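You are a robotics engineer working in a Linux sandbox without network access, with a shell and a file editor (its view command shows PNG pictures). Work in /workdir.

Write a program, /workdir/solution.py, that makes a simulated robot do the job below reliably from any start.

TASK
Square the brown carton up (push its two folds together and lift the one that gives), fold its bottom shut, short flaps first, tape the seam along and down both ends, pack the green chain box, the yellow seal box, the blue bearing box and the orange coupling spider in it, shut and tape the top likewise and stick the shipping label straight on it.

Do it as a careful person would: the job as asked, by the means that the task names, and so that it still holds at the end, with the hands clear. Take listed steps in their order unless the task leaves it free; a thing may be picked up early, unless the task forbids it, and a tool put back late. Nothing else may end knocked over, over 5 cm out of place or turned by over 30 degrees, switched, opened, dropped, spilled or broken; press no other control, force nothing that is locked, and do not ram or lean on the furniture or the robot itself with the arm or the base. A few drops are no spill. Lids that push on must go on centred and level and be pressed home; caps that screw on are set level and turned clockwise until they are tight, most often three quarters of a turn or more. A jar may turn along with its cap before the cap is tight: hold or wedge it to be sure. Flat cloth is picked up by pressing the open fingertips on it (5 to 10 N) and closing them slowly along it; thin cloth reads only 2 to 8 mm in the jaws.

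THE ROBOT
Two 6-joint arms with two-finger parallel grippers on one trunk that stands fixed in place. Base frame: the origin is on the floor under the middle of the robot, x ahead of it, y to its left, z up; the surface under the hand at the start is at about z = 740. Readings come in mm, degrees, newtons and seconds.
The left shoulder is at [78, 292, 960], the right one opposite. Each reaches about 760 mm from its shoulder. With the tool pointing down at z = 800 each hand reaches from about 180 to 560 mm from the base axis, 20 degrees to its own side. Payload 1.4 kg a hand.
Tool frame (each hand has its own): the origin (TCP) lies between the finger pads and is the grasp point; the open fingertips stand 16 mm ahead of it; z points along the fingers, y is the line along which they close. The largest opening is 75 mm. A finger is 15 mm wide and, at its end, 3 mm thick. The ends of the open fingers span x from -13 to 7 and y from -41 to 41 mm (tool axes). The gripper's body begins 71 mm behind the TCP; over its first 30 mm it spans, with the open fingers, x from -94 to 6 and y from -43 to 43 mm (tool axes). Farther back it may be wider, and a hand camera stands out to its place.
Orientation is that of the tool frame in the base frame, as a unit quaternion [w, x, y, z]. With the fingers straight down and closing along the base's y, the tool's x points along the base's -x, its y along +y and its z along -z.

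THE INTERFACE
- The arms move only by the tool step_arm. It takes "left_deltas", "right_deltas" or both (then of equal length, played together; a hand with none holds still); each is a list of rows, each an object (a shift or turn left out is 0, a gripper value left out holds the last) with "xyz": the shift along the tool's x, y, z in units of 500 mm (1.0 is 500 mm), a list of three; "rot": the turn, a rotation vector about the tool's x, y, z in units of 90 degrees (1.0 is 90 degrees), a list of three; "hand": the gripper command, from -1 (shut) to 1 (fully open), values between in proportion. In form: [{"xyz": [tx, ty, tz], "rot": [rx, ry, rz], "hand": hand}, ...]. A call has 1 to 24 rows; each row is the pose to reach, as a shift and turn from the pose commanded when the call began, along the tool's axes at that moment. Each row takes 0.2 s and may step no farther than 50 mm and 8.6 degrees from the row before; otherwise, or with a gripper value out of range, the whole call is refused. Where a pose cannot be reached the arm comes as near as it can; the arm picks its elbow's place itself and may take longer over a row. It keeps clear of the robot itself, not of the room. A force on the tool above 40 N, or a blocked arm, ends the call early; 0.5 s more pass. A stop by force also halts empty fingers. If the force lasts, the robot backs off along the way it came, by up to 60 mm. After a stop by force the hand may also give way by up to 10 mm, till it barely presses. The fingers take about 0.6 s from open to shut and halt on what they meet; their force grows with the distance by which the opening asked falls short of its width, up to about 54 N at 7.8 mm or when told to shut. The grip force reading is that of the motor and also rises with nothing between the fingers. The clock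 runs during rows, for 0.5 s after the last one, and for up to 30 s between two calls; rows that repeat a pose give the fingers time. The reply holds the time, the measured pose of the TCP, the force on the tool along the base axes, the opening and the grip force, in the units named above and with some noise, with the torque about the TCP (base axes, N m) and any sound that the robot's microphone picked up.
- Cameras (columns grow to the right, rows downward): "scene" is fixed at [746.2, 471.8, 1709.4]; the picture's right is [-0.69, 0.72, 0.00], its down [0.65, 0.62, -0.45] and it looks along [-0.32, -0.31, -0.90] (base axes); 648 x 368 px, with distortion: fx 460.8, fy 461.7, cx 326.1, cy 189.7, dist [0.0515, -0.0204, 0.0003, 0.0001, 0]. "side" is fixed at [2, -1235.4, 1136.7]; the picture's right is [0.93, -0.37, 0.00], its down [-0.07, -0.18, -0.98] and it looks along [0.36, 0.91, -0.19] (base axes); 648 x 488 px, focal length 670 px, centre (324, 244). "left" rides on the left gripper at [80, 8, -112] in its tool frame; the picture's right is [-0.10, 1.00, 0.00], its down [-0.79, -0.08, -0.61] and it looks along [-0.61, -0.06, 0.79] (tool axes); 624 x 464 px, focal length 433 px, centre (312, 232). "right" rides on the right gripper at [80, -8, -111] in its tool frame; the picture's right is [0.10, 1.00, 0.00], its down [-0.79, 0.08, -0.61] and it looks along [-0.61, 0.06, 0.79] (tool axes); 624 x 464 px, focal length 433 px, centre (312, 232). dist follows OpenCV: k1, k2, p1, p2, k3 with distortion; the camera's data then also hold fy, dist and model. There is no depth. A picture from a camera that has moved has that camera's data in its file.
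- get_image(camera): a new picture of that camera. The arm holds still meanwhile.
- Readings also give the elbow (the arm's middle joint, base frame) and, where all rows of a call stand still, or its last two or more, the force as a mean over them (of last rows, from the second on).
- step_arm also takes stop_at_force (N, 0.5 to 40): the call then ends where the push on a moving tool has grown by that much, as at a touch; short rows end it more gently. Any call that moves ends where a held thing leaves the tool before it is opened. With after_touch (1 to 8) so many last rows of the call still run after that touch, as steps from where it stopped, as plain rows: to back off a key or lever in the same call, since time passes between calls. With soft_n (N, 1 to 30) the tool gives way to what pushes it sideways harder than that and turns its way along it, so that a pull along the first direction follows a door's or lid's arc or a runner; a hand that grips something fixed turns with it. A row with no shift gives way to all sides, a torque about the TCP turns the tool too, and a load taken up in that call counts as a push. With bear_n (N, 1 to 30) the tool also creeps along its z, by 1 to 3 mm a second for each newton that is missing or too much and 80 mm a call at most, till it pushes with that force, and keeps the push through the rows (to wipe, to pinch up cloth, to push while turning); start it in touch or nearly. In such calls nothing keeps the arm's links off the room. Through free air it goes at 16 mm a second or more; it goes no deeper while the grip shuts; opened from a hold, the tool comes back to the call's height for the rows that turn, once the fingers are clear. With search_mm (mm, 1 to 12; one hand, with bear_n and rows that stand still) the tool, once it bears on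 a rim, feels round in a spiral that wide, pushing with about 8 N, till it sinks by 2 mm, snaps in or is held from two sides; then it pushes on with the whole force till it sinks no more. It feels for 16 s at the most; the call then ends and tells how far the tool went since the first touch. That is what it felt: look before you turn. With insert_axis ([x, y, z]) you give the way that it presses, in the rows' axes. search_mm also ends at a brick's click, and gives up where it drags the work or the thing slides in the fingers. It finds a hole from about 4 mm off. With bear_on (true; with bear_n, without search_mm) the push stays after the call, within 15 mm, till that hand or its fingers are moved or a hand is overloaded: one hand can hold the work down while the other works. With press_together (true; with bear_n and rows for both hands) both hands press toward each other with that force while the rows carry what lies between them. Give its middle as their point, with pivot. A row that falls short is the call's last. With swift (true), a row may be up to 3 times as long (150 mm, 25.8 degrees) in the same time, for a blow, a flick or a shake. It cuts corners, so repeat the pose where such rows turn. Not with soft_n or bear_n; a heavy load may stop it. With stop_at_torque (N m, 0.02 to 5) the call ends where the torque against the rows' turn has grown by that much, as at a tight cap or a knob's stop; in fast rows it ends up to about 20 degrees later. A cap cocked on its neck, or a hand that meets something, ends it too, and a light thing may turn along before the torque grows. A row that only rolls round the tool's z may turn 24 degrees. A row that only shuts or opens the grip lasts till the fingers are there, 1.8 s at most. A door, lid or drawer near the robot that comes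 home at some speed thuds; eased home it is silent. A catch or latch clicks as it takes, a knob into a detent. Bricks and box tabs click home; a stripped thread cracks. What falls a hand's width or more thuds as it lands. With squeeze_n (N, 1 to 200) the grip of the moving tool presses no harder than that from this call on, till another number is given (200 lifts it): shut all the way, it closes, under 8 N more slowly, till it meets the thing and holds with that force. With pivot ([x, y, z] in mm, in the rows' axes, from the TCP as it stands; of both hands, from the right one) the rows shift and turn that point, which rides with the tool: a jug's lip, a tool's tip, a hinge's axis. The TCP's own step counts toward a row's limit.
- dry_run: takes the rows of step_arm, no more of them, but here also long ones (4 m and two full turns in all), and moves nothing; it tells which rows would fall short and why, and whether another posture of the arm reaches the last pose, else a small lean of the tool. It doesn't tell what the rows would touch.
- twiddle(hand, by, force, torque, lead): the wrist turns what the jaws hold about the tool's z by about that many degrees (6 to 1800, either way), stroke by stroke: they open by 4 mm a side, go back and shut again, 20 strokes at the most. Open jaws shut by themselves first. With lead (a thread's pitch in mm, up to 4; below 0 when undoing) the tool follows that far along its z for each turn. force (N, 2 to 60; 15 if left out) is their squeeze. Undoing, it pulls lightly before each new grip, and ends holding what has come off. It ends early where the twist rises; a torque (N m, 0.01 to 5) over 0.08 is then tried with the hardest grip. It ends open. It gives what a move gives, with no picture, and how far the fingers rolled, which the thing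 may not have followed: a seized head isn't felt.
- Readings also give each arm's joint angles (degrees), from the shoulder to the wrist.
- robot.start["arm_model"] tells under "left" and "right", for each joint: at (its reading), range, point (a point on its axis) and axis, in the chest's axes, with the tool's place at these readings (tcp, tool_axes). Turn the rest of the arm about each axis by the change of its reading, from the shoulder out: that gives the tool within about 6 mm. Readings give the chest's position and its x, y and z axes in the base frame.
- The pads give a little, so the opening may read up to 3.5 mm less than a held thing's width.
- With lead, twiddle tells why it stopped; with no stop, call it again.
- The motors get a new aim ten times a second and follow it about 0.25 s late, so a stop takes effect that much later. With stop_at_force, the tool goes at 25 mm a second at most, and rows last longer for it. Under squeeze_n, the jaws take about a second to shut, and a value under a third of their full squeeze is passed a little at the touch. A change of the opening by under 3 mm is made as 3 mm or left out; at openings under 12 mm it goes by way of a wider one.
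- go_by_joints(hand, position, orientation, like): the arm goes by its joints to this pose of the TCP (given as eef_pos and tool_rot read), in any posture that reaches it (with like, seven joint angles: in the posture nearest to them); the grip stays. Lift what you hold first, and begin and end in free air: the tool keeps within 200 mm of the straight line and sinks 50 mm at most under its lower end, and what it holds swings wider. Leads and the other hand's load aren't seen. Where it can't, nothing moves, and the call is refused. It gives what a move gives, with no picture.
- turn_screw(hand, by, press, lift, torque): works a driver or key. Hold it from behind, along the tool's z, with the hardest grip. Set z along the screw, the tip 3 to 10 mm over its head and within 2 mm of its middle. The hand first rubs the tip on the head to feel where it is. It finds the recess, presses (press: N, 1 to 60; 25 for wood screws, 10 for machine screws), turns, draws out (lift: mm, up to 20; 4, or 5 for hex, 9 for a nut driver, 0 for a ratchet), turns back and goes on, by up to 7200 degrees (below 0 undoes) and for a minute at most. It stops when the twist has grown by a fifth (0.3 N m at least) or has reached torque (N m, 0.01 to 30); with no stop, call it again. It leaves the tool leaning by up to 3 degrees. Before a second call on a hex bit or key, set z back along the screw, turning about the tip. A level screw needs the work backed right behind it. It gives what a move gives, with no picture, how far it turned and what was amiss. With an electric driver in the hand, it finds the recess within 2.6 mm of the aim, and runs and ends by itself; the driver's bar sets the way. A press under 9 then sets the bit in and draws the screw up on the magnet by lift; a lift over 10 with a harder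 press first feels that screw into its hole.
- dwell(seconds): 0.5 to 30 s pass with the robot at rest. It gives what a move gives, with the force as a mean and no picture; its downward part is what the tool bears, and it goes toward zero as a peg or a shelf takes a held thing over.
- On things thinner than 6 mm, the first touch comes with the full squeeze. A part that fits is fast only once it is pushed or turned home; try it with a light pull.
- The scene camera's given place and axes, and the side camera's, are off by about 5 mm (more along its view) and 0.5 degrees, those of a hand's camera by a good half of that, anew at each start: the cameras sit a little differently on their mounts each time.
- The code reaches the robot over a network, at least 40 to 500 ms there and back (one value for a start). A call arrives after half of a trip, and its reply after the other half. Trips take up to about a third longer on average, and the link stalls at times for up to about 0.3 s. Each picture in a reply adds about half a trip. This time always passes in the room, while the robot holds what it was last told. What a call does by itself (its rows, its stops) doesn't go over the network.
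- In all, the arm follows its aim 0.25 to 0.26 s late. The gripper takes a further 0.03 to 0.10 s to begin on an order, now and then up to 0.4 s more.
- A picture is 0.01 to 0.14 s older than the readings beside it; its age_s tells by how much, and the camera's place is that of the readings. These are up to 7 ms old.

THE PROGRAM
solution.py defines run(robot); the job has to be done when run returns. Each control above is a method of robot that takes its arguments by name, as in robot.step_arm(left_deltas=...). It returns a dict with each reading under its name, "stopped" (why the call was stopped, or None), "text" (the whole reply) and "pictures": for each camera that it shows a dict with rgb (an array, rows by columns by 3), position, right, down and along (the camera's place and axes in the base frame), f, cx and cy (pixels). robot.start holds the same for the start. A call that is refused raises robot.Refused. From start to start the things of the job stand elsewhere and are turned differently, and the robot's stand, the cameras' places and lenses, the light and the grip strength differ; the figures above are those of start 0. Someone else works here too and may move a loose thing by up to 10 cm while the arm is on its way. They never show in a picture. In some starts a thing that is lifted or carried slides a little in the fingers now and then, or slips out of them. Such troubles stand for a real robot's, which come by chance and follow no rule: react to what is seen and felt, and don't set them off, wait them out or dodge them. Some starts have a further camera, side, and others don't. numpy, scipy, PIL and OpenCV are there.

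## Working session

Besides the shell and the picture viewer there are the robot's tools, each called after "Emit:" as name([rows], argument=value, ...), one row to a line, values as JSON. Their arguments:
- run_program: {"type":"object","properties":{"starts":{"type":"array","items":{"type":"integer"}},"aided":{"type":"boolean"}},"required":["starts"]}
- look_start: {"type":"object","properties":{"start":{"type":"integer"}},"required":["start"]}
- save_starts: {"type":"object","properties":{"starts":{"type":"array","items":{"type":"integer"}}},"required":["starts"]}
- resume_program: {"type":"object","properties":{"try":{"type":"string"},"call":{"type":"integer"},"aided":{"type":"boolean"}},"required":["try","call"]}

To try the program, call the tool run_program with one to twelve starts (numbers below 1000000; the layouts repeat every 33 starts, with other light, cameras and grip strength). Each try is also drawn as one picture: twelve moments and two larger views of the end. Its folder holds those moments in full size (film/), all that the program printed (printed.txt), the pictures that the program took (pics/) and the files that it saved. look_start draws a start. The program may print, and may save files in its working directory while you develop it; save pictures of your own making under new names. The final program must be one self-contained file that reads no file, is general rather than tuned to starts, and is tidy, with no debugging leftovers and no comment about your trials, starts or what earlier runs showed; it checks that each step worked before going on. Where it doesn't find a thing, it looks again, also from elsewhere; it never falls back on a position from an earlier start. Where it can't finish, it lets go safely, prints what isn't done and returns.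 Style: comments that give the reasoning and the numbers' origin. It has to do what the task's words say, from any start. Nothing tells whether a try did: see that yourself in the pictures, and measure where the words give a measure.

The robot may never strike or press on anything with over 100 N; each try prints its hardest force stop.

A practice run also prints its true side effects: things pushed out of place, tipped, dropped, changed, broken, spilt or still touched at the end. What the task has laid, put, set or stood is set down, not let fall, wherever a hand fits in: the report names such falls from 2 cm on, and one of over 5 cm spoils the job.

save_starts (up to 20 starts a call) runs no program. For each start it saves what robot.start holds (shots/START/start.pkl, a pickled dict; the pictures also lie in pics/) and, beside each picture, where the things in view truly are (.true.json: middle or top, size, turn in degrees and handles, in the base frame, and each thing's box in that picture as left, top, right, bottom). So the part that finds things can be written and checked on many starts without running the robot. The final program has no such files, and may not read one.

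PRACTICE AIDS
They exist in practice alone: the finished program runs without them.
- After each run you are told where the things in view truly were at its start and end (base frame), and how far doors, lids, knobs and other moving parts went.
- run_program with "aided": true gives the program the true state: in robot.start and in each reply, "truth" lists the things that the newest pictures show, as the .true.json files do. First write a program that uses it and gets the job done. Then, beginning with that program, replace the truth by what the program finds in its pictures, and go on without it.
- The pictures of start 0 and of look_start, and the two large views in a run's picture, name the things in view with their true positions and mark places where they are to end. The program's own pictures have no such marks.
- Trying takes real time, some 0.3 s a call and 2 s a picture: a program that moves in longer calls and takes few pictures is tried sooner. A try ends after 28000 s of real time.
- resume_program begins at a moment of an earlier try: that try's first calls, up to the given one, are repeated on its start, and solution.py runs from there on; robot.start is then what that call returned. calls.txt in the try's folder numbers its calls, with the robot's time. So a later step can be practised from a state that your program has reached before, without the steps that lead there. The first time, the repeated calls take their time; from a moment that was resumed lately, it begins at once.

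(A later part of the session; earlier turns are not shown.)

```bash
cd /workdir && cat src/a_base.py src/c_rig.py
```

```text
"""Erect a flat carton, tape its bottom, pack it, tape its top and label it.

Lengths are in mm, angles in degrees, forces in N, all in the robot's base frame.
"""
import math

import cv2
import numpy as np
from scipy.optimize import least_squares
from scipy.spatial.transform import Rotation

X, Y, Z = np.eye(3)
TABLE = 740.0


class Trouble(Exception):
    """A step did not work and could not be made to."""


class Slipped(Trouble):
    """A held thing has left the fingers."""


# ------------------------------------------------------------------ geometry

def vec(*numbers):
    return np.array(numbers, float)


def unit(v):
    v = np.asarray(v, float)
    return v / np.linalg.norm(v, axis=-1, keepdims=True)


def norm(v):
    return np.linalg.norm(v, axis=-1)


def sin(degrees):
    return np.sin(np.radians(degrees))


def cos(degrees):
    return np.cos(np.radians(degrees))


def wrap(degrees, period=360):
    return (degrees + period / 2) % period - period / 2


def heading(degrees):
    return vec(cos(degrees), sin(degrees), 0)


def bearing(v):
    return math.degrees(math.atan2(v[1], v[0]))


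def turn(rotvec):
    """Matrix of a rotation vector given in degrees."""
    return Rotation.from_rotvec(np.radians(rotvec)).as_matrix()


def rotvec(R):
    return np.degrees(Rotation.from_matrix(R).as_rotvec())


def frame(z, x=None, y=None):
    """Axes (as columns) with this z and with x or y as near to the given one as can be."""
    z = unit(z)
    if x is None:
        x = np.cross(y, z)
    x = unit(x - z * (x @ z))
    return np.column_stack([x, np.cross(z, x), z])


class Box:
    """An obstacle: middle, half sizes and axes."""

    def __init__(self, middle, half, axes=np.eye(3)):
        self.middle, self.half, self.axes = vec(*middle), vec(*half), axes

    def distance(self, points):
        d = np.abs((points - self.middle) @ self.axes) - self.half
        return norm(np.maximum(d, 0)) + np.minimum(d.max(-1), 0)


# -------------------------------------------------------------------- motion

REST = vec(-10, -30, 75, 80, 90, 0)     # a posture high up and out of the other arm's way


class Aim:
    """Where a hand is to be, its opening, and the forces that it is to exert there as (point, force)."""

    def __init__(self, p, R, opening=None, pushes=()):
        self.p, self.R, self.opening, self.pushes = p, R, opening, list(pushes)


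def at_tip(tip, R, opening=None, force=None):
    return Aim(tip - R @ FINGERTIP, R, opening, [] if force is None else [(tip, force)])


def tool(towards, lean=0.0, roll=0.0):
    """Tool axes with the fingers down and the camera on the side `towards`. A lean swings the fingertips to that
    side, and a roll swings them to its left."""
    return turn(Z * towards) @ turn(Y * -lean) @ vec(X, -Y, -Z) @ turn(X * roll)


class Rig:
    """Both arms: their readings, straight moves, and planned moves that keep clear of things."""

    def __init__(self, robot):
        self.robot = robot
        self.left, self.right = self.arms = Arm('left'), Arm('right')
        # The plate and the mast of the robot's own stand, and the wall to the left of the bench.
        self.fixtures = [Box((0, 0, 800), (135, 400, 100)), Box((-60, 0, 1200), (55, 55, 400)),
                         Box((400, 830, 1000), (900, 100, 900))]
        self.things = []
        self.bench = None
        self.heard = []
        self.random = np.random.default_rng(0)
        self.read(robot.start)
        self.resync(self.arms)

    def other(self, arm):
        return self.right if arm is self.left else self.left

    def read(self, reply):
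        self.reply = reply
        for arm in self.arms:
            arm.reading = vec(*reply[arm.name + '_joint angles'])[JOINTS]
            w, x, y, z = reply[arm.name + '_tool_rot']
            arm.read_pose = vec(*reply[arm.name + '_eef_pos']), Rotation.from_quat([x, y, z, w]).as_matrix()
            arm.force = vec(*reply[arm.name + '_force'])
            arm.opening = reply[arm.name + '_grip_width']
        if reply.get('heard'):
            self.heard.append(str(reply['heard']))
        return reply

    def resync(self, arms):
        for arm in arms:
            arm.aim = arm.read_pose

    def command(self, arm, aim):
        """The pose to ask for, so that the soft arm truly gets to the aim and pushes as told."""
        q, spare = arm.ik(aim.p, aim.R)
        if spare < -12:
            raise Trouble(f'the {arm.name} hand cannot reach {np.round(aim.p)}')
        give = sum((arm.give(q, point, force) for point, force in aim.pushes), np.zeros(6))
        return arm.chain(np.clip(q + give + arm.trim - arm.offset, RANGE[:, 0] + 1, RANGE[:, 1] - 1)) + (aim.opening,)

    def move(self, aims, step=25.0, hold=0, **options):
        """Straight moves through each hand's aims, in step with each other. True if nothing stopped them."""
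        aims = {arm: way if isinstance(way, list) else [way] for arm, way in aims.items()}
        return self.play({arm: [self.command(arm, aim) for aim in way] for arm, way in aims.items()},
                         step, hold, **options)

    def play(self, poses, step=25.0, hold=0, **options):
        """Cut commanded poses into rows of `step` mm at most (8 degrees per 40 mm) and send them."""
        rows, last = {arm: [] for arm in poses}, {arm: arm.aim for arm in poses}
        for stage in zip(*poses.values()):
            legs = {arm: (*last[arm], p - last[arm][0], rotvec(last[arm][1].T @ R), opening)
                    for arm, (p, R, opening) in zip(poses, stage)}
            count = max(1, *(math.ceil(max(norm(leg[2]) / step, norm(leg[3]) / min(8, step / 2)))
                             for leg in legs.values()))
            for arm, (p, R, shift, spin, opening) in legs.items():
                rows[arm] += [(p + shift * k / count, R @ turn(spin * k / count), opening)
                              for k in range(1, count + 1)]
                last[arm] = rows[arm][-1][:2]
        for way in rows.values():
            way += way[-1:] * hold
        for first in range(0, len(next(iter(rows.values()))), 24):
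            deltas = {}
            for arm, way in rows.items():
                p0, R0 = arm.aim
                deltas[arm.name + '_deltas'] = [
                    {'xyz': ((p - p0) @ R0 / 500).tolist(), 'rot': (rotvec(R0.T @ R) / 90).tolist(),
                     **({} if opening is None else {'hand': float(np.clip(opening / 37.5 - 1, -1, 1))})}
                    for p, R, opening in way[first:first + 24]]
                arm.aim = way[first:first + 24][-1][:2]
            reply = self.read(self.robot.step_arm(**deltas, **options))
            short = [arm for arm in rows if any(key.startswith(arm.name + ' hand out of reach') for key in reply)]
            # After a stop the robot takes both hands' measured poses as the commanded ones.
            self.resync(self.arms if reply['stopped'] else short)
            for arm in self.arms:
                if arm.held and arm.opening < arm.held.kind.width - 12:
                    raise Slipped(f'the {self.release(arm).name} slipped out of the fingers')
            if reply['stopped'] or short:
                return False
        return True

    def settle(self, aims, within=1.2, tries=4):
        """Trim out what gravity and the joints' friction leave between free hands and their aims."""
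        for _ in range(tries):
            off = [arm for arm, aim in aims.items() if norm(aim.p + aim.R @ FINGERTIP - arm.tip) > within]
            if not off:
                break
            for arm in off:
                arm.trim = np.clip(arm.trim + 0.9 * (arm.ik(aims[arm].p, aims[arm].R)[0] - arm.q), -4, 4)
            self.move({arm: aims[arm] for arm in off}, hold=1)

    def correct(self, arm, error):
        """Trim a hand's later moves by this shift."""
        p, R = arm.pose
        arm.trim = arm.trim + arm.ik(p + error, R)[0] - arm.ik(p, R)[0]

    def release(self, arm):
        thing, arm.held, arm.load = arm.held, None, np.zeros((0, 4))
        return thing

    def grip(self, arm, opening, **options):
        return self.play({arm: [(*arm.aim, opening)]}, hold=3, **options)

    def shift(self, shifts, step=25.0, **options):
        """Move hands by so much from where they are commanded."""
        return self.play({arm: [(arm.aim[0] + d, arm.aim[1], None)] for arm, d in shifts.items()}, step, **options)

    def relax(self, *arms):
        """Take the push out of hands that press on something, leaving them where they are."""
        self.play({arm: [(*arm.read_pose, None)] for arm in arms}, step=15)

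    def wait(self, seconds):
        self.read(self.robot.dwell(seconds=seconds))

    def boxes(self, ignore=()):
        ignore = [*ignore, self.left.held, self.right.held]
        return self.fixtures + [box for thing in self.things if thing not in ignore for box in thing.boxes()]

    def room(self, ways, ignore=()):
        """Over all the hands' aims: the least joint travel to spare, and the least gap to what is not to be touched."""
        postures = {arm: arm.ik(vec(*(aim.p for aim in way)), vec(*(aim.R for aim in way))) for arm, way in ways.items()}
        spare = min(spare.min() for _, spare in postures.values())
        if spare < -12:
            return spare, spare
        return spare, min(self.clearance(arm, postures[arm][0], max(aim.opening or 0 for aim in way), ignore,
                                         postures.get(self.other(arm), [REST])[0], low=True).min()
                          for arm, way in ways.items())

    def clearance(self, arm, q, opening=None, ignore=(), partner=None, low=False):
        """Least gap between the arm in postures q and the table, the things, the fixtures and the other arm.
        With `low`, the fingers and their load are meant to be at the table."""
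        centres, radii = arm.balls(q, opening)
        gap = (centres[..., 2] - TABLE - radii)[..., HAND_BODY if low else slice(None)].min(-1)
        for box in self.boxes(ignore):
            gap = np.minimum(gap, (box.distance(centres[..., 2:, :]) - radii[2:]).min(-1))
        other = self.other(arm)
        theirs, their_radii = other.balls(other.q if partner is None else partner)
        squared = ((centres ** 2).sum(-1)[..., None] + (theirs ** 2).sum(-1)[..., None, :]
                   - 2 * centres @ np.swapaxes(theirs, -1, -2))
        gap = np.minimum(gap, (np.sqrt(np.maximum(squared, 0)) - radii[:, None] - their_radii).min((-1, -2)))
        own = norm(centres[..., 12:, None, :] - centres[..., None, :4, :]) - radii[12:, None] - radii[:4]
        return np.minimum(gap, own.min((-1, -2)))

    def route(self, arm, goal, opening, margin=25.0):
        """Corners of a way through joint space; the margin shrinks toward ends that have less."""
        start = arm.q
        ends = self.clearance(arm, np.array([start, goal]), opening)
        t = np.linspace(0, 1, 14)[:, None]

        def free(corners):
            q = corners[:, :-1, None] + t * np.diff(corners, axis=1)[:, :, None]
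            q = q.reshape(len(corners), -1, 6)
            p = arm.fk(q)[0]
            need = np.minimum(margin, np.minimum(ends[0] - 3 + 0.15 * norm(p - p[:, :1]),
                                                 ends[1] - 3 + 0.15 * norm(p - p[:, -1:])))
            return (self.clearance(arm, q, opening) >= need).all(1)

        if free(np.array([[start, (start + goal) / 2, goal]]))[0]:
            return [goal]
        for spread, count in ((10, 1), (20, 1), (15, 2), (30, 1), (25, 2), (40, 2), (25, 3), (40, 3)):
            share = np.linspace(0, 1, count + 2)[:, None]
            corners = np.repeat((start + share * (goal - start))[None], 150, 0)
            noise = self.random.normal(0, spread, (150, 1, 6)) + self.random.normal(0, spread / 2, (150, count, 6))
            corners[:, 1:-1] = np.clip(corners[:, 1:-1] + noise, RANGE[:, 0] + 8, RANGE[:, 1] - 8)
            corners[:, 1:-1, 2] = np.minimum(corners[:, 1:-1, 2], 165)
            corners[:, 1:-1, 2] = np.maximum(corners[:, 1:-1, 2], 30)
            good = corners[free(corners)]
            if len(good):
                return list(good[np.abs(np.diff(good, axis=1)).max(-1).sum(-1).argmin()][1:])
        return None

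    def go(self, arm, goal, opening=None, step=42.0):
        """Bring a hand through free air to an aim or a posture."""
        arm.trim = np.zeros(6)
        if isinstance(goal, Aim):
            opening, final = goal.opening, self.command(arm, goal)
            goal = arm.ik(goal.p, goal.R)[0]
        else:
            final = arm.chain(goal - arm.offset) + (opening,)
        for _ in range(3):
            corners = self.route(arm, goal, max(arm.opening, opening or 0))
            if corners is None:
                raise Trouble(f'no free way for the {arm.name} arm')
            poses, q = [], arm.q
            for corner in corners:
                p, R = arm.fk(np.linspace(q, corner, 20))
                length = max(norm(np.diff(p, axis=0)).sum() / step,
                             norm(rotvec(np.swapaxes(R[:-1], 1, 2) @ R[1:])).sum() / 7)
                for posture in np.linspace(q, corner, math.ceil(length * 1.1) + 1)[1:]:
                    poses.append(arm.chain(posture - arm.offset) + (opening,))
                q = corner
            if self.play({arm: poses[:-1] + [final]}, step=48, hold=1):
                return
        raise Trouble(f'the {arm.name} arm was stopped on its way')
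```

```bash
cd /workdir && cat src/b_arm.py src/d_eyes.py
```

```text
# ---------------------------------------------------------------------- arms

# Link lengths and joint ranges as robot.start["arm_model"] gives them (its third joint is fixed).
UPPER_ARM, FOREARM, FOREARM_BEND = 264.0, math.hypot(245, 60), math.degrees(math.atan2(60, 245))
RANGE = vec([-148, 173], [-88, 118], [2, 175], [-88, 88], [2, 178], [-118, 118])
JOINTS = [0, 1, 3, 4, 5, 6]
# N m per radian that each joint gives way, from the lag of the readings under known loads.
STIFFNESS = vec(270, 220, 220, 12.3, 12.3, 11)
FINGERTIP = vec(1, 0, 16)


def hand_balls(opening):
    """Balls (x, y, z, radius; tool frame) that cover the fingers, the gripper's body and its camera."""
    w = opening / 2
    fingers = [(x, side * (w + y), z, r) for side in (-1, 1)
               for x, y, z, r in ((0, 2, 8, 8), (-8, 5, -14, 16), (-22, 8, -42, 26), (-62, 8, -54, 24))]
    return vec(*fingers, (-22, 0, -88, 40), (-66, 0, -88, 40), (-44, 0, -135, 33),
               (20, 0, -124, 13), (48, 0, -120, 13), (82, 0, -114, 24))


# Among an arm's balls (12 of the links, then those of the hand, then the load's): the hand without its fingertips.
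HAND_BODY = np.r_[14:16, 18:26]


class Arm:
    """One arm's kinematics and state. Postures and poses are the true ones, not the readings: the arm's joints
    are off by `offset`, its base is shifted and tilted by `seat`, and its camera by `mount`."""

    def __init__(self, name):
        self.name = name
        self.side = 1 if name == 'left' else -1
        self.base = vec(60, 300 * self.side, 960)
        self.offset, self.seat, self.mount, self.trim = np.zeros((4, 6))
        self.held, self.load = None, np.zeros((0, 4))
        self.reading = self.aim = self.force = None
        self.opening = 75.0
        self.bench_tone = vec(4.8, 0.55, 0.58)

    @property
    def q(self):
        return self.reading + self.offset

    @property
    def pose(self):
        return self.fk(self.q)

    @property
    def tip(self):
        p, R = self.pose
        return p + R @ FINGERTIP

    def fk(self, q):
        p, R = self.chain(q)
        tilt = turn(self.seat[3:])
        return self.base + self.seat[:3] + (p - self.base) @ tilt.T, tilt @ R

    def chain(self, q, links=False):
        """TCP and tool axes as the robot reckons them; with links, also balls that cover the arm."""
        q = np.moveaxis(np.asarray(q, float), -1, 0)[..., None]
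        azimuth, yaw, roll = -self.side * q[0], -self.side * (90 - q[4]), -self.side * q[5]
        out, across = cos(azimuth) * X + sin(azimuth) * Y, cos(azimuth) * Y - sin(azimuth) * X

        def lean(angle):
            return sin(angle) * out + cos(angle) * Z

        shoulder = self.base + 20 * out
        elbow = shoulder + UPPER_ARM * lean(q[1])
        pitch_joint = elbow + FOREARM * lean(q[1] + q[2] - FOREARM_BEND)
        ahead, under = lean(q[1] + q[2] + q[3]), lean(q[1] + q[2] + q[3] + 90)
        wrist = pitch_joint + 74 * ahead
        z = cos(yaw) * ahead + sin(yaw) * across
        x = cos(roll) * under + sin(roll) * np.cross(z, under)
        p, R = wrist + 166.3 * z + 44 * x, np.stack([x, np.cross(z, x), z], -1)
        if not links:
            return p, R
        knee = elbow + 60 * lean(q[1] + q[2] - 90)
        balls = [shoulder + (elbow - shoulder) * t for t in (0, .25, .5, .75, 1)]
        balls += [knee + (pitch_joint - knee) * t for t in (0, .25, .5, .75, 1)] + [wrist, wrist - 58 * under]
        return p, R, np.stack(balls, -2)

    def ik(self, p, R):
        """Posture for a pose, and how many degrees it has to spare (below 0: out of reach)."""
        tilt = turn(self.seat[3:])
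        x, y, z = np.moveaxis(tilt.T @ R, -1, 0)
        w = (p - self.base - self.seat[:3]) @ tilt - 166.3 * z - 44 * x
        azimuth = np.arctan2(w[..., 1], w[..., 0])
        c, s = np.cos(azimuth), np.sin(azimuth)
        yaw = np.arcsin(np.clip(z[..., 1] * c - z[..., 0] * s, -1, 1))
        dip = np.arctan2(-z[..., 2], z[..., 0] * c + z[..., 1] * s)
        under = -np.stack([c * np.sin(dip), s * np.sin(dip), np.cos(dip)], -1)
        roll = np.arctan2(-(under * y).sum(-1), (under * x).sum(-1))
        a, b = norm(w[..., :2]) - 20 - 74 * np.cos(dip), w[..., 2] + 74 * np.sin(dip)
        span = np.hypot(a, b)
        bend = np.arccos(np.clip((span ** 2 - UPPER_ARM ** 2 - FOREARM ** 2) / (2 * UPPER_ARM * FOREARM), -1, 1))
        lift = np.arctan2(a, b) - np.arctan2(FOREARM * np.sin(bend), UPPER_ARM + FOREARM * np.cos(bend))
        elbow = bend + math.radians(FOREARM_BEND)
        q = np.degrees(np.stack([-self.side * azimuth, lift, elbow, dip - lift - elbow + np.pi / 2,
                                 np.pi / 2 + self.side * yaw, -self.side * roll], -1))
        spare = np.minimum(q - RANGE[:, 0], RANGE[:, 1] - q).min(-1)
        return q, np.minimum(spare, UPPER_ARM + FOREARM - span)

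    def give(self, q, point, force):
        """How far the joints give way when the hand pushes with this force at this point."""
        p, R = self.fk(q + np.vstack([np.zeros(6), np.eye(6) * 0.01]))
        moved = p + R @ (R[0].T @ (point - p[0]))
        lever = (moved[1:] - moved[0]) / math.radians(0.01) / 1000
        return np.degrees(lever @ force / STIFFNESS)

    def balls(self, q, opening=None):
        """Centres and radii of balls that cover the arm, the hand and what it holds."""
        p, R = self.fk(q)
        links = self.chain(q, links=True)[2]
        hand = np.vstack([hand_balls(self.opening if opening is None else opening), self.load])
        centres = p[..., None, :] + hand[:, :3] @ np.swapaxes(R, -1, -2)
        return np.concatenate([links, centres], -2), np.r_[[42] * 5, [38] * 5, 35, 35, hand[:, 3]]

    def camera(self, q, mount=None):
        """Place and axes (right, down, along) of the hand's camera."""
        mount = self.mount if mount is None else mount
        p, R = self.fk(q)
        axes = frame(vec(-.607, -.061 * self.side, .792), x=vec(-.1 * self.side, .995, 0))
        # The mount's turn is taken about the fingertips, so that it leaves their place in the picture alone.
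        twist = turn(mount[3:])
        place = FINGERTIP + twist @ (vec(80, 8 * self.side, -111.5) + mount[:3] - FINGERTIP)
        return p + R @ place, R @ twist @ axes

# ------------------------------------------------------------------ pictures

WIDTH, HEIGHT, FOCAL = 624, 464, 433.0
CENTRE = vec(311.5, 231.5)
# What the left hand's own open fingers and body hide in its picture; the right hand's is the mirror image.
OWN_HAND = [[(195, 183), (208, 200), (206, 440), (0, 464), (10, 380), (150, 235)],
            [(424, 163), (416, 175), (440, 372), (624, 372), (624, 330), (520, 245)],
            [(318, 380), (624, 365), (624, 464), (206, 464), (206, 440), (318, 432)]]


def open_view(arm):
    hidden = np.zeros((HEIGHT, WIDTH), np.uint8)
    for corners in OWN_HAND:
        cv2.fillPoly(hidden, [np.int32(corners)], 1)
    return cv2.dilate(hidden, np.ones((25, 25), np.uint8))[:, ::arm.side] == 0


def project(camera, points):
    """Pixels and depths of points for one camera or a stack of cameras."""
    place, axes = camera
    v = (points - place[..., None, :]) @ axes
    return CENTRE + FOCAL * v[..., :2] / np.maximum(v[..., 2:], 1), v[..., 2]


def lookup(mask, pixels):
    """A mask's values at pixels; False outside the picture."""
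    u, v = np.round(np.moveaxis(pixels, -1, 0)).astype(int)
    inside = (u >= 0) & (u < WIDTH) & (v >= 0) & (v < HEIGHT)
    return inside & mask[np.clip(v, 0, HEIGHT - 1), np.clip(u, 0, WIDTH - 1)]


def behind_balls(eye, points, centres, radii):
    """Which points are hidden from the eye (or eyes) by any of the balls."""
    sight = points - eye[..., None, :]
    to_ball = centres - eye[..., None, :]
    along = unit(sight) @ np.swapaxes(to_ball, -1, -2)
    miss = (to_ball ** 2).sum(-1)[..., None, :] - along ** 2
    return ((miss < radii ** 2) & (along > 0) & (along < norm(sight)[..., None])).any(-1)


class Shot:
    """A hand camera's picture with the joint readings at which it was taken."""

    def __init__(self, arm, reading, rgb, hiding):
        self.arm, self.reading, self.rgb, self.hiding = arm, reading, rgb, hiding
        self.clear = open_view(arm)
        self.wobble = np.zeros(6)
        # Logarithms make edges equally strong in light and shade; differences of them give the hue.
        r, g, b = np.moveaxis(np.log(cv2.GaussianBlur(np.float32(rgb), (0, 0), 0.8) + 10), -1, 0)
        self.tones = np.dstack([(r + 2 * g + b) / 4, 2.5 * (r - g), 2 * (g - b)])
        self.soft = cv2.GaussianBlur(self.tones, (0, 0), 1.5)

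    @property
    def camera(self):
        return self.arm.camera(self.reading + self.arm.offset, self.arm.mount + self.wobble)

    @property
    def hues(self):
        """Tones against the bench top's, which takes the camera's colour cast out."""
        return self.tones - self.arm.bench_tone

    def shows(self, points, camera):
        return lookup(self.clear, project(camera, points)[0]) & ~behind_balls(camera[0], points, *self.hiding)

    def sample(self, image, pixels):
        flat = np.float32(pixels).reshape(len(pixels), -1, 2)
        values = cv2.remap(image, flat, None, cv2.INTER_LINEAR, borderMode=cv2.BORDER_REPLICATE)
        return values.reshape(*pixels.shape[:-1], -1)


def rays(camera, pixels):
    return unit(np.concatenate([(pixels - CENTRE) / FOCAL, np.ones((*pixels.shape[:-1], 1))], -1)) @ camera[1].T


class Blocks:
    """A thing's shape as blocks, each given as (middle, axes, half sizes)."""

    def __init__(self, blocks):
        self.middle, self.axes, self.half = (np.array(part, float) for part in zip(*blocks))

    def place(self, index, local):
        return self.middle[index] + np.einsum('nij,nj->ni', self.axes[index], local * self.half[index])

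    def cast(self, eye, directions):
        """For each ray the block that it meets first (-1: none), the distance and the face's normal."""
        origin = np.einsum('bij,bi->bj', self.axes, eye - self.middle)
        way = np.einsum('bij,ni->nbj', self.axes, directions) + 1e-9
        near = (-np.sign(way) * self.half - origin) / way
        far = (np.sign(way) * self.half - origin) / way
        depth = np.where((near.max(-1) < far.min(-1)) & (near.max(-1) > 0), near.max(-1), np.inf)
        first, n = depth.argmin(1), np.arange(len(directions))
        face = near[n, first].argmax(-1)
        normal = -self.axes[first, :, face] * np.sign(way[n, first, face])[:, None]
        return np.where(np.isfinite(depth[n, first]), first, -1), depth[n, first], normal

    def edges(self, shot, camera, spacing):
        """Points on the edges that the shot should show: block, place in it, and the outward normal in the picture."""
        index, local, along = [], [], []
        for b, half in enumerate(self.half):
            eye = (camera[0] - self.middle[b]) @ self.axes[b]
            for k, i, j in ((0, 1, 2), (1, 2, 0), (2, 0, 1)):
                count = int(2 * half[k] / spacing)
                for si, sj in ((1, 1), (1, -1), (-1, 1), (-1, -1)):
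                    faces = int(si * eye[i] > half[i]) + int(sj * eye[j] > half[j])
                    # A board's narrow side hardly differs from its face, so only its outline counts.
                    if count and (faces == 1 or faces == 2 and half.min() > 5):
                        points = np.zeros((count, 3))
                        points[:, k], points[:, i], points[:, j] = (np.arange(count) * 2 + 1) / count - 1, si, sj
                        index += [b] * count
                        local += list(points)
                        along += [self.axes[b, :, k]] * count
        index, local = np.array(index), np.array(local)
        points = self.place(index, local)
        pixels = project(camera, points)[0]
        normal = unit(project(camera, points + along)[0] - pixels + 1e-9) @ vec([0, 1], [-1, 0])
        normal *= np.sign(((pixels - project(camera, self.middle[index])[0]) * normal).sum(1) + 1e-9)[:, None]
        inner, outer = (self.cast(camera[0], rays(camera, pixels + s * normal)) for s in (-0.7, 2.5))
        distinct = (outer[0] < 0) | (outer[1] > norm(points - camera[0]) + 12) | ((inner[2] * outer[2]).sum(1) < 0.7)
        unhidden = (inner[1] > norm(points - camera[0]) - 8) & (outer[1] > norm(points - camera[0]) - 8)
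        keep = distinct & unhidden & shot.shows(points, camera)
        return index[keep], local[keep], normal[keep]


def find_edges(shot, pixels, normals, reach):
    """The strongest edge within `reach` pixels along each normal: its offset and its strength."""
    steps = np.arange(-reach - 1, reach + 2)
    sideways = normals @ vec([0, 1], [-1, 0])
    grid = (pixels[:, None, None] + steps[:, None, None] * normals[:, None, None]
            + vec(-2, 0, 2)[:, None] * sideways[:, None, None])
    profile = shot.sample(shot.tones, grid).mean(2)
    slope = norm(profile[:, 2:] - profile[:, :-2]) * lookup(shot.clear, grid[:, 1:-1, 1])
    peak = np.zeros_like(slope)
    peak[:, 1:-1] = slope[:, 1:-1] * (slope[:, 1:-1] >= np.maximum(slope[:, 2:], slope[:, :-2]))
    best = (np.sqrt(np.minimum(peak, 0.5)) * np.exp(-0.5 * (steps[1:-1] / reach) ** 2)).argmax(1).clip(1, 2 * reach - 1)
    before, at, after = (slope[np.arange(len(best)), best + k] for k in (-1, 0, 1))
    fraction = np.clip((after - before) / (2 * np.maximum(2 * at - before - after, 1e-6)), -0.5, 0.5)
    return best - reach + fraction, peak[np.arange(len(best)), best]


def fit(shots, thing, unknowns, reaches=(12, 8, 5, 3, 3), spacing=7.0, keep=True):
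    """Adjust the unknowns till the thing's edges lie on those in the shots.

    Each unknown is (array, spread): the array is changed in place, and held to its first value with that
    spread. Returns the share of the expected edge points that were found within 1.5 pixels."""
    slots = [(array, k) for array, spread in unknowns for k in np.flatnonzero(np.broadcast_to(spread, array.shape))]
    spreads = np.concatenate([np.broadcast_to(spread, array.shape).ravel() for array, spread in unknowns])
    spreads = spreads[spreads > 0]
    prior = vec(*(array[k] for array, k in slots))

    def misses(values):
        for (array, k), value in zip(slots, values):
            array[k] = value
        blocks = Blocks(thing.blocks())
        return np.concatenate([(project(shot.camera, blocks.place(index, local))[0] * normal).sum(1) - target
                               for shot, index, local, normal, target in matches])

    values = prior.copy()
    for reach in reaches:
        blocks, matches, strength = Blocks(thing.blocks()), [], []
        for shot in shots:
            camera = shot.camera
            index, local, normal = blocks.edges(shot, camera, spacing)
            if len(index):
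                pixels = project(camera, blocks.place(index, local))[0]
                offset, found = find_edges(shot, pixels, normal, reach)
                matches.append((shot, index, local, normal, (pixels * normal).sum(1) + offset))
                strength.append(found)
        if not matches:
            return 0.0
        # Grain alone gives slopes of about 0.03. Points along one edge err together, so each counts a quarter.
        trust = 0.25 * np.clip((np.concatenate(strength) - 0.03) / 0.1, 0, 1)
        miss = misses(values)
        slopes = np.column_stack([misses(values + step) - miss for step in np.eye(len(values)) * 0.01]) / 0.01
        change = np.zeros(len(values))
        for scale in np.geomspace(reach, max(1, reach / 4), 8):
            weight = trust / (1 + ((miss + slopes @ change) / scale) ** 2) ** 2
            change = -np.linalg.solve(slopes.T @ (slopes * weight[:, None]) + np.diag(spreads ** -2.0),
                                      slopes.T @ (weight * miss) + (values - prior) / spreads ** 2)
        values = values + change
        miss = misses(values)
    if not keep:
        misses(prior)
    return np.mean((np.abs(miss) < 1.5) & (trust > 0.05))


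def contrast(shots, thing, shifts, spacing):
    """For each shift of a thing the sum of the contrasts across its edges in the shots, and the number of points."""
    blocks, total, count = Blocks(thing.blocks()), np.zeros(len(shifts)), 0
    for shot in shots:
        index, local, normal = blocks.edges(shot, shot.camera, spacing)
        if len(index):
            pixels = project(shot.camera, (blocks.place(index, local) + shifts[:, None]).reshape(-1, 3))[0]
            pixels = pixels.reshape(len(shifts), -1, 2)
            step = norm(shot.sample(shot.soft, pixels + 2.5 * normal) - shot.sample(shot.soft, pixels - 2.5 * normal))
            total += (np.sqrt(np.minimum(step, 0.8)) * lookup(shot.clear, pixels)).sum(1)
            count += len(index)
    return total, count


def search(shots, thing, span, yaws, step=3.0, spacing=9.0):
    """Try shifts of up to `span` mm and these turns on a thing; leave it where its edges meet the most contrast."""
    pose = thing.pose
    steps = np.arange(-span, span + 1, step)
    shifts = np.stack(np.meshgrid(steps, steps, [0]), -1).reshape(-1, 3)
    first, best = pose.copy(), (-1, pose.copy())
    for yaw in yaws:
        pose[2] = first[2] + yaw
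        total, count = contrast(shots, thing, shifts, spacing)
        if total.max() / (count + 10) > best[0]:
            best = total.max() / (count + 10), np.r_[first[:2] + shifts[total.argmax(), :2], pose[2:]]
    pose[:] = best[1]
    return best[0]


def sweep(shots, thing, angles, k, values):
    """Try these values for one of a thing's angles and leave it at the best; an edge on plain card counts against."""
    scores = []
    for angles[k] in values:
        total, count = contrast(shots, thing, np.zeros((1, 3)), 7.0)
        scores.append(total[0] - 0.3 * count)
    angles[k] = values[np.argmax(scores)]


def viewpoints(rig, arm, points, distance, lowest=50, side=None, count=30000):
    """Postures from which the hand's camera sees the points, and which of them each one shows."""
    random, middle = rig.random, points.mean(0)
    up = random.uniform(lowest, min(90, lowest + 50), count)
    round_ = random.uniform(-180, 180, count) if side is None else random.normal(side, 15, count)
    back = np.column_stack([cos(up) * cos(round_), cos(up) * sin(round_), sin(up)])
    right = unit(np.cross(back, random.normal(size=(count, 3))))
    # The free part of the picture is its upper half, so the camera aims 12 degrees under the middle.
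    axes = np.stack([right, np.cross(right, back), -back], -1) @ turn(X * -12)
    place, own_axes = arm.camera(arm.q)
    p, R = arm.pose
    tool = axes @ own_axes.T @ R
    eye = middle + back * random.uniform(*distance, (count, 1))
    q, spare = arm.ik(eye - tool @ (R.T @ (place - p)), tool)
    q = q[spare > 8][:500]
    q = q[rig.clearance(arm, q, 75) > 30]
    cameras = arm.camera(q)
    other = rig.other(arm)
    return q, lookup(open_view(arm), project(cameras, points)[0]) & ~behind_balls(cameras[0], points, *other.balls(other.q))


def snap(rig, arm):
    other = rig.other(arm)
    rgb = rig.robot.get_image(camera=arm.name)['pictures'][arm.name]['rgb']
    return Shot(arm, arm.reading, rgb, other.balls(other.q))


def look(rig, arm, points, distance=(300, 480), lowest=50, side=None, facing=None):
    """A picture of the points from a posture that shows most of them and is not far away."""
    for widen in (0, 60, 150):
        q, seen = viewpoints(rig, arm, points, (distance[0], distance[1] + widen), lowest - widen / 6, side)
        if facing is not None:
            seen = seen * np.minimum(unit(arm.camera(q)[0] - points.mean(0)) @ facing * 2, 1)[:, None]
        for best in np.argsort(np.abs(q - arm.q).max(1) / 600 - seen.mean(1))[:3]:
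            if rig.route(arm, q[best], 75) is not None:
                rig.go(arm, q[best], 75)
                return snap(rig, arm)
    raise Trouble(f'the {arm.name} camera finds no view')


def patch(middle, half, yaw=0.0, count=5):
    """A level grid of points."""
    steps = np.linspace(-1, 1, count)
    return vec(*(middle + a * half[0] * heading(yaw) + b * half[1] * heading(yaw + 90) for a in steps for b in steps))


class Plan:
    """A level grid on which pictures are laid together, as if seen from straight above."""

    def __init__(self, low, high, cell):
        self.low, self.cell = vec(*low), cell
        self.xy = np.stack(np.meshgrid(*(np.arange(a, b, cell) for a, b in zip(low, high)), indexing='ij'), -1)

    def lay(self, shots, z, colour):
        """For each shot and cell: 1 where that colour is seen at height z, 0 where another is, NaN if unseen."""
        points = np.dstack([self.xy, np.full(self.xy.shape[:2], z)])
        layers = []
        for shot in shots:
            camera = shot.camera
            pixels = project(camera, points.reshape(-1, 3))[0].reshape(self.xy.shape)
            seen = lookup(shot.clear, pixels)
            seen[seen] = ~behind_balls(camera[0], points[seen], *shot.hiding)
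            layers.append(np.where(seen, colour(*np.moveaxis(shot.sample(shot.hues, pixels), -1, 0)), np.nan))
        return np.array(layers)

    def share(self, shots, z, colour):
        layers = self.lay(shots, z, colour)
        return np.nansum(layers, 0) / np.maximum(np.isfinite(layers).sum(0), 1)

    def match(self, parts, yaws, size, allowed=True):
        """The place and turn at which outlines fit best. Each part is (share map, test of points in the thing's
        axes); the score is the share inside the outline less that in a band round it, at best 1."""
        steps = np.arange(-int(size / self.cell), int(size / self.cell) + 1) * self.cell
        grid = np.stack(np.meshgrid(steps, steps, indexing='ij'), -1)
        best = (-1, None)
        for yaw in yaws:
            score = 0
            for share, outline in parts:
                inside = np.uint8(outline(*np.moveaxis(grid @ turn(Z * yaw)[:2, :2], -1, 0)))
                band = cv2.dilate(inside, np.ones((9, 9), np.uint8)) - inside
                kernel = np.float32(inside / inside.sum() - band / band.sum())
                score = score + cv2.filter2D(np.float32(share), -1, kernel, borderType=cv2.BORDER_CONSTANT) / len(parts)
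            score = score * allowed
            if score.max() > best[0]:
                best = (score.max(), np.append(self.xy[np.unravel_index(score.argmax(), score.shape)], yaw))
        return best
```

```bash
cd /workdir && cat src/e_things.py src/f_survey.py
```

```text
# -------------------------------------------------------------------- things

# The carton as measured in pictures: inside sizes, board, hinge heights above its middle, flaps.
LONG, SHORT, BOARD = 210.0, 150.0, 3.4
HINGE = {LONG: 50.5, SHORT: 46.5}
FLAP, SLOT = 74.5, 3.5


def carton_blocks(middle, axes, opened, flaps):
    """Walls and flaps of a carton. Its x runs along the long walls and its z through the tube; `opened` is the
    angle between its walls, and `flaps` holds the angles of the four flaps at +z, then of those at -z."""
    corners = [s * LONG / 2 * X + t * SHORT / 2 * heading(opened) for s, t in ((-1, -1), (1, -1), (1, 1), (-1, 1))]
    walls, leaves = [], [[], []]
    for k, length in enumerate((LONG, SHORT, LONG, SHORT)):
        a, b = corners[k], corners[(k + 1) % 4]
        along = (b - a) / length
        out = vec(along[1], -along[0], 0)
        centre = (a + b) / 2 + out * BOARD / 2
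        walls.append((centre, vec(along, out, Z).T, (length / 2, BOARD / 2, HINGE[length])))
        for end, up in enumerate((Z, -Z)):
            angle = flaps[4 * end + k]
            way, face = cos(angle) * up - sin(angle) * out, cos(angle) * out + sin(angle) * up
            leaves[end].append((centre + up * HINGE[length] + way * FLAP / 2, vec(along, face, way).T,
                                (length / 2 - SLOT, BOARD / 2, FLAP / 2)))
    return [(middle + axes @ c, axes @ R, half) for c, R, half in walls + leaves[0] + leaves[1]]


class Carton:
    """The carton at pose (x, y, yaw). `attitude` holds its axes at yaw 0; its z points to its bottom flaps.
    It starts flat, with its walls 2 degrees apart, as the folds do not shut quite."""

    name = 'carton'

    def __init__(self, pose, attitude=vec(X, Z, -Y).T, opened=2.0, flaps=(0,) * 8):
        self.pose, self.attitude, self.opened, self.flaps = vec(*pose), attitude, vec(opened), vec(*flaps)

    def moved(self, pose):
        return Carton(pose, self.attitude, self.opened[0], self.flaps)

    @property
    def axes(self):
        return turn(Z * self.pose[2]) @ self.attitude

    def blocks(self):
        blocks = carton_blocks(vec(*self.pose[:2], 0), self.axes, self.opened[0], self.flaps)
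        rise = TABLE - min(middle[2] - np.abs(axes[2]) @ half for middle, axes, half in blocks)
        return [(middle + Z * rise, axes, half) for middle, axes, half in blocks]

    @property
    def middle(self):
        return np.mean([wall[0] for wall in self.blocks()[:4]], 0)

    def corners(self):
        signs = vec(*((a, b, c) for a in (-1, 1) for b in (-1, 1) for c in (-1, 1)))
        return np.concatenate([middle + signs * half @ axes.T for middle, axes, half in self.blocks()])

    def boxes(self):
        local = self.corners() @ self.axes
        return [Box(self.axes @ (local.max(0) + local.min(0)) / 2, np.ptp(local, axis=0) / 2, self.axes)]

    def points(self):
        return self.corners()[::3]

    def wall(self, towards):
        """The wall that faces most nearly that way: its number, its middle and its outward normal."""
        walls = self.blocks()[:4]
        k = int(np.argmax([axes[:, 1] @ towards for _, axes, _ in walls]))
        return k, walls[k][0], walls[k][1][:, 1]

    def flap(self, towards):
        """That wall's upper flap on the standing carton: its number, its hinge's middle and the way inward."""
        k, middle, out = self.wall(towards)
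        return k + 4 * (self.axes[2, 2] < 0), middle + Z * HINGE[(LONG, SHORT)[k % 2]], -out

    def lengthwise(self, near):
        """The heading of its length, of the two the one nearer to `near`."""
        return near + wrap(bearing(self.axes[:, 0]) - near, 180)


def rectangle(length, width, x=0.0, y=0.0):
    return lambda u, v: (np.abs(u - x) < length / 2) & (np.abs(v - y) < width / 2)


# Colours as tests on (lightness, redness, yellowness) against the bench top; limits from pictures in many lights.
COLOURS = {
    'brown': lambda light, red, yellow: (np.abs(red) < 0.3) & (yellow > -0.3) & (yellow < 0.45),
    'card': lambda light, red, yellow: (np.abs(red + 0.05) < 0.25) & (yellow > 0.09) & (yellow < 0.45),
    'green': lambda light, red, yellow: (red < -0.9) & (yellow > -0.4),
    'yellow': lambda light, red, yellow: (yellow > 0.5) & (red < 0.1),
    'blue': lambda light, red, yellow: (red < -0.8) & (yellow < -0.75),
    'orange': lambda light, red, yellow: (red > 0.35) & (yellow > 0.2),
    'red': lambda light, red, yellow: (red > 0.6) & (yellow < 0.15),
    'white': lambda light, red, yellow: (light > 0.1) & (red < -0.25) & (red > -0.9) & (yellow < -0.1),
    'dark': lambda light, red, yellow: (light < -0.1) & (red < -0.35) & (red > -1.1) & (yellow < -0.25),
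}

# The goods: colour, length, width, height.
GOODS = {'green chain box': ('green', 100, 50, 24), 'yellow seal box': ('yellow', 88, 48, 30),
         'blue bearing box': ('blue', 55, 55, 20), 'orange coupling spider': ('orange', 54, 52, 18)}
LABEL_LENGTH, LABEL_WIDTH, LABEL_HEIGHT = 114.0, 76.0, 75.0
# The tape gun's x runs along its handle toward the roller, from the roll's middle; it lies on its steel plate.
HANDLE_Y, HANDLE_HEIGHT = -26.0, 28.0
ROLLER, ROLLER_RADIUS, GUN_WEIGHT = vec(108, -60, 29), 12.0, 4.1


def disc(radius):
    return lambda u, v: np.hypot(u, v) < radius


class Kind:
    """What a loose thing looks like.

    parts: its blocks as (x, y, turn, length, width, foot, top); marks: its coloured patches as (colour, height,
    outline); period: the turn after which it looks the same; bulk: boxes round it as (x, y, length, width, top);
    width and squeeze: how thick it is where it is gripped, and how hard."""

    def __init__(self, parts, marks, period, bulk, width=0, squeeze=0):
        self.parts, self.marks, self.period, self.bulk = parts, marks, period, bulk
        self.width, self.squeeze = width, squeeze


def good_kind(colour, length, width, height):
    bulk = [(0, 0, length, width, height)]
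    if colour == 'orange':
        legs = [(0, 0, angle, length, 10.2, 0, height) for angle in (0, 60, 120)]
        return Kind(legs, [(colour, height - 4, disc(24))], 60, bulk, 48, 10)
    return Kind([(0, 0, 0, length, width, 0, height)], [(colour, height - 4, rectangle(length, width))],
                90 if length == width else 180, bulk, width, 12)


KINDS = {name: good_kind(*good) for name, good in GOODS.items()}
KINDS['tape gun'] = Kind(
    [(-122, HANDLE_Y, 0, 125, 18, 12, 44)] + [(0, 0, angle, 108, 19, 5, 52) for angle in range(0, 180, 20)]
    + [(*ROLLER[:2], angle, 23, 7.6, 5, 53) for angle in range(0, 180, 36)],
    [('red', 38, rectangle(125, 24, -122, HANDLE_Y)), ('red', 52, disc(37))], 360,
    [(-122, HANDLE_Y, 126, 22, 45), (-8, 0, 128, 110, 58), (75, -45, 94, 60, 54)], 23, 200)
# The feeder's origin is its label's middle, and its x runs from the label's free end to the stuck one.
KINDS['label feeder'] = Kind(
    [(27, 0, 0, 108, 116, 0, 74), (-31, 0, 0, 8, 98, 71, 74), (0, 0, 0, LABEL_LENGTH, LABEL_WIDTH, 74.8, 75.2)],
    [('white', 75, rectangle(LABEL_LENGTH, LABEL_WIDTH)),
     ('dark', 74, lambda u, v: rectangle(108, 116, 27)(u, v) & ~rectangle(LABEL_LENGTH, LABEL_WIDTH)(u, v))], 360,
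    [(12, 0, 138, 116, 76)])


class Thing:
    """A loose thing on the bench, at pose (x, y, yaw)."""

    def __init__(self, name):
        self.name, self.pose = name, vec(0, 0, 0)

    @property
    def kind(self):
        return KINDS[self.name]

    @property
    def axes(self):
        return turn(Z * self.pose[2])

    def point(self, x=0.0, y=0.0, z=0.0):
        return vec(*self.pose[:2], TABLE) + self.axes @ vec(x, y, z)

    def blocks(self):
        return [(self.point(x, y, (foot + top) / 2), turn(Z * (self.pose[2] + angle)),
                 (length / 2, width / 2, (top - foot) / 2)) for x, y, angle, length, width, foot, top in self.kind.parts]

    def boxes(self):
        return [Box(self.point(x, y, top / 2), (length / 2, width / 2, top / 2), self.axes)
                for x, y, length, width, top in self.kind.bulk]

    def points(self):
        """Points spread over its top, for a camera to aim at."""
        return np.concatenate([patch(box.middle + Z * box.half[2], box.half, self.pose[2], 3) for box in self.boxes()])

    def spot(self, shots, plan, allowed):
        """Take the pose at which its colours fit best; returns the score."""
        swing = self.kind.period / 2
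        marks = [(plan.share(shots, TABLE + height, COLOURS[colour]), outline)
                 for colour, height, outline in self.kind.marks]
        size = max(norm(vec(abs(x) + length / 2, abs(y) + width / 2)) for x, y, length, width, _ in self.kind.bulk)
        score, pose = plan.match(marks, self.pose[2] + np.arange(-swing, swing, 6), size + 5 * plan.cell, allowed)
        self.pose[:] = pose
        return score

    def pin(self, shots):
        """Refine the pose on the edges in the shots; returns the share of edges found."""
        swing = 30 if self.kind.period < 180 else 12
        search(shots, self, 27.5, np.arange(-swing, swing + 1, 3), 2.5, 6.0)
        return fit(shots, self, [(self.pose, vec(5, 5, 4))], (8, 5, 3, 3), 4.0)
# -------------------------------------------------------------------- survey

BENCH = Plan((130, -720), (900, 720), 5.0)
WOBBLE = vec(1, 1, 1, 0.2, 0.2, 0.2)    # what a calibrated camera still errs from picture to picture
# The two fingertips' outlines in the left hand's picture, in pixels from the middle of each tip.
TIP_OUTLINES = vec([(-42.7, 53), (-4.5, 0.2), (4.7, 1), (12.5, 26), (13.3, 69)],
                   [(-1.5, 70), (-6.3, 27.8), (-4.2, 1.3), (4.5, -0.2), (46, 47.8)])


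def overview(rig, arm):
    """Four pictures that cover an arm's half of the bench."""
    rig.go(rig.other(arm), REST, 75)
    shots = [look(rig, arm, patch(vec(x, y * arm.side, TABLE), (160, 190)), (400, 520), 45)
             for x, y in ((330, 450), (620, 450), (620, 120), (330, 120))]
    # The bench top is the commonest brown; the carton is yellower, hence a lower percentile there.
    tones = np.concatenate([shot.tones[shot.clear] for shot in shots])
    brown = tones[(np.abs(tones[:, 1:] - 0.62) < 0.32).all(1)]
    arm.bench_tone = vec(*(np.percentile(brown[:, k], share) for k, share in enumerate((50, 50, 40))))
    return shots


def measure_mount(arm, shots):
    """Where the camera sits on its hand, from where the open fingertips appear."""
    p, R = arm.pose
    tips = p + vec((6, -39 * arm.side, 16), (6, 39 * arm.side, 16)) @ R.T

    def pixels(shift):
        return project(arm.camera(arm.q, np.r_[shift, 0, 0, 0]), tips)[0]

    found = []
    for expected, corners in zip(pixels([0, 0, 0]), TIP_OUTLINES * (arm.side, 1)):
        points = np.concatenate([np.linspace(a, b, 8)[1:-1] for a, b in zip(corners, corners[1:])])
        normals = np.repeat(unit(np.diff(corners, axis=0)) @ vec([0, 1], [-1, 0]), 6, 0)
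        places = expected + np.stack(np.meshgrid(*[np.arange(-28, 28.1, 0.5)] * 2), -1).reshape(-1, 1, 2)
        contrast = sum(np.minimum(norm(shot.sample(shot.tones, places + points + normals)
                                       - shot.sample(shot.tones, places + points - normals)), 1).mean(1)
                       for shot in shots)
        found.append(places[contrast.argmax(), 0])
    arm.mount[:3] = least_squares(lambda shift: (pixels(shift) - found).ravel(), np.zeros(3)).x


def spot_flat_carton(shots):
    """Rough place and turn of the flat carton, up to a half turn."""
    card = BENCH.share(shots, TABLE + 8, COLOURS['card'])
    return Carton(BENCH.match([(card, rectangle(LONG + SHORT, 250))], range(-135, 45, 3), 260)[1])


def calibrate(rig, carton):
    """Find both arms' errors from pictures of the flat carton, taken in postures as unlike as can be.
    Moves `carton` to its place and returns the pictures; None if they do not agree."""
    shots = []
    for arm in rig.arms[::-1]:
        rig.go(rig.other(arm), REST, 75)
        q, seen = viewpoints(rig, arm, patch(carton.middle, (180, 125), carton.pose[2]), (280, 460), 35, count=80000)
        q = q[seen.mean(1) >= min(0.6, np.percentile(seen.mean(1), 70))]
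        chosen = [q[0]]
        while len(chosen) < 8:
            chosen.append(q[norm((q[:, None] - chosen) * (1, 1, 1, 1, 1, 0.6)).min(1).argmax()])
        for posture in sorted(chosen, key=lambda posture: posture[5]):
            if rig.route(arm, posture, 75) is not None:
                rig.go(arm, posture, 75)
                shots.append(snap(rig, arm))
        measure_mount(arm, [shot for shot in shots if shot.arm is arm])
    return shots if solve_errors(rig, shots, carton) else None


def solve_errors(rig, shots, carton):
    # Spreads: the joints, the mount and the base err about this much from start to start.
    errors = [unknown for arm in rig.arms for unknown in
              ((arm.offset, vec(0.7, 0.7, 0.7, 2.5, 2.5, 2.5)), (arm.mount, vec(0.5, 0.5, 0.5, 0.3, 0.3, 0.3)),
               (arm.seat, vec(6, 4, 4, 0.4, 0.7, 0)))]
    fit(shots, carton, errors + [(carton.pose, vec(15, 15, 3))], (45, 35, 25, 16, 10, 6, 4))
    # The slots between the flaps lie off the middle and tell the carton from its half-turned twin.
    shares = [[fit([shot], carton.moved(carton.pose + (0, 0, half)), [(shot.wobble, WOBBLE)], (4, 3), keep=False)
               for shot in shots] for half in (0, 180)]
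    carton.pose[2] += 180 * np.mean(shares, 1).argmax()
    return np.percentile(np.max(shares, 0), 15) > 0.55


def bench_edges(shots):
    """The bench top's front, right and left edges: the sharpest steps between brown and not brown."""
    brown = BENCH.share(shots, TABLE, COLOURS['brown'])
    xs, ys = BENCH.xy[:, 0, 0], BENCH.xy[0, :, 1]

    def rise(profile):
        return np.convolve(np.pad(profile, (5, 4), 'edge'), np.repeat([1, -1], 5), 'valid')

    front = xs[np.argmax(rise(brown[:, np.abs(ys) < 450].mean(1)) * (xs < 450))]
    across = rise(brown[(xs > front + 40) & (xs < front + 400)].mean(0))
    return front, ys[np.argmax(across * (ys < -380))], ys[np.argmin(across * (ys > 380))]


def card_boxes(shots):
    """The instruction card, an A3 sheet that leans back by 26 degrees on a stand, from the white strip at its foot."""
    foot = BENCH.share(shots, TABLE + 2, COLOURS['white']) - BENCH.share(shots, TABLE + 2, COLOURS['brown'])
    _, (x, y, yaw) = BENCH.match([(foot, rectangle(30, 420, 15))], range(-18, 19, 2), 240, BENCH.xy[..., 0] > 500)
    axes, leaning = turn(Z * yaw), turn(Z * yaw) @ turn(Y * 26)
    return [Box(vec(x, y, TABLE) + leaning @ vec(15, 0, 150), (20, 215, 152), leaning),
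            Box(vec(x, y, TABLE) + axes @ vec(115, 0, 60), (85, 215, 60), axes)]


class Bench:
    """The bench top's edges, and the spot at which the carton is worked on."""

    def __init__(self, front, right, left):
        self.front, self.right, self.left = front, right, left
        # Nearer than 430 the leaning tape gun would meet the robot; the standing carton needs 120 of bench.
        self.spot = vec(max(430, front + 120), 20, TABLE)

    def bears(self, points, margin):
        x, y = points[..., 0], points[..., 1]
        return (x > self.front + margin) & (x < self.front + 560) & (y > self.right + margin) & (y < self.left - margin)


def vacant(rig, plan, thing, known):
    """The cells of a plan where a thing may be: on the bench, and not in the card or in what is known to be else."""
    points = np.dstack([plan.xy, np.full(plan.xy.shape[:2], TABLE + 5)])
    boxes = rig.fixtures + [box for other in known if other is not thing for box in other.boxes()]
    return rig.bench.bears(points, 0) & np.all([box.distance(points) > 12 for box in boxes], 0)


def survey(rig):
    """Calibrate the arms and find everything. Till then, the hands keep high and away from the card's place."""
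    stand = rig.fixtures
    rig.fixtures = stand + [Box((500, 0, 770), (400, 700, 60)), Box((850, 50, 900), (240, 320, 170))]
    for _ in range(3):
        for arm in rig.arms:
            arm.offset, arm.seat, arm.mount = np.zeros((3, 6))
        shots = overview(rig, rig.left) + overview(rig, rig.right)
        carton = spot_flat_carton(shots)
        more = calibrate(rig, carton)
        if more:
            break
    else:
        raise Trouble('the flat carton was not found')
    rig.bench = Bench(*bench_edges(shots + more))
    rig.fixtures = stand + card_boxes(shots + more)
    # The tape roll is as orange as the spider, so the gun comes first.
    for thing in map(Thing, ('tape gun', 'label feeder', *GOODS)):
        thing.spot(shots + more, BENCH, vacant(rig, BENCH, thing, rig.things))
        rig.things.append(thing)
    rig.things.append(carton)


def sight(rig, thing, shot):
    """Find a thing in one picture, within 150 mm of where it was; it keeps its old pose if that fails."""
    before = thing.pose.copy()
    plan = Plan(before[:2] - 300, before[:2] + 300, 3.0)
    near = norm(plan.xy - before[:2]) < 150
    # Only the gun and the card can be taken for something else.
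    known = [other for other in rig.things if other.name == 'tape gun']
    if thing.spot([shot], plan, near & vacant(rig, plan, thing, known)) > 0.2 and thing.pin([shot]) > 0.52:
        return True
    thing.pose[:] = before
    return False


def find(rig, arm, thing):
    """Look for a thing where it was, from farther each time, and then all over the bench."""
    for distance in ((240, 340), (300, 400), (400, 520), None, (260, 400), (400, 520)):
        if distance is None:
            thing.spot(overview(rig, rig.other(arm)) + overview(rig, arm), BENCH, vacant(rig, BENCH, thing, rig.things[:1]))
        elif sight(rig, thing, look(rig, arm, thing.points(), distance, 60)):
            return
    raise Trouble(f'the {thing.name} was not found')
```

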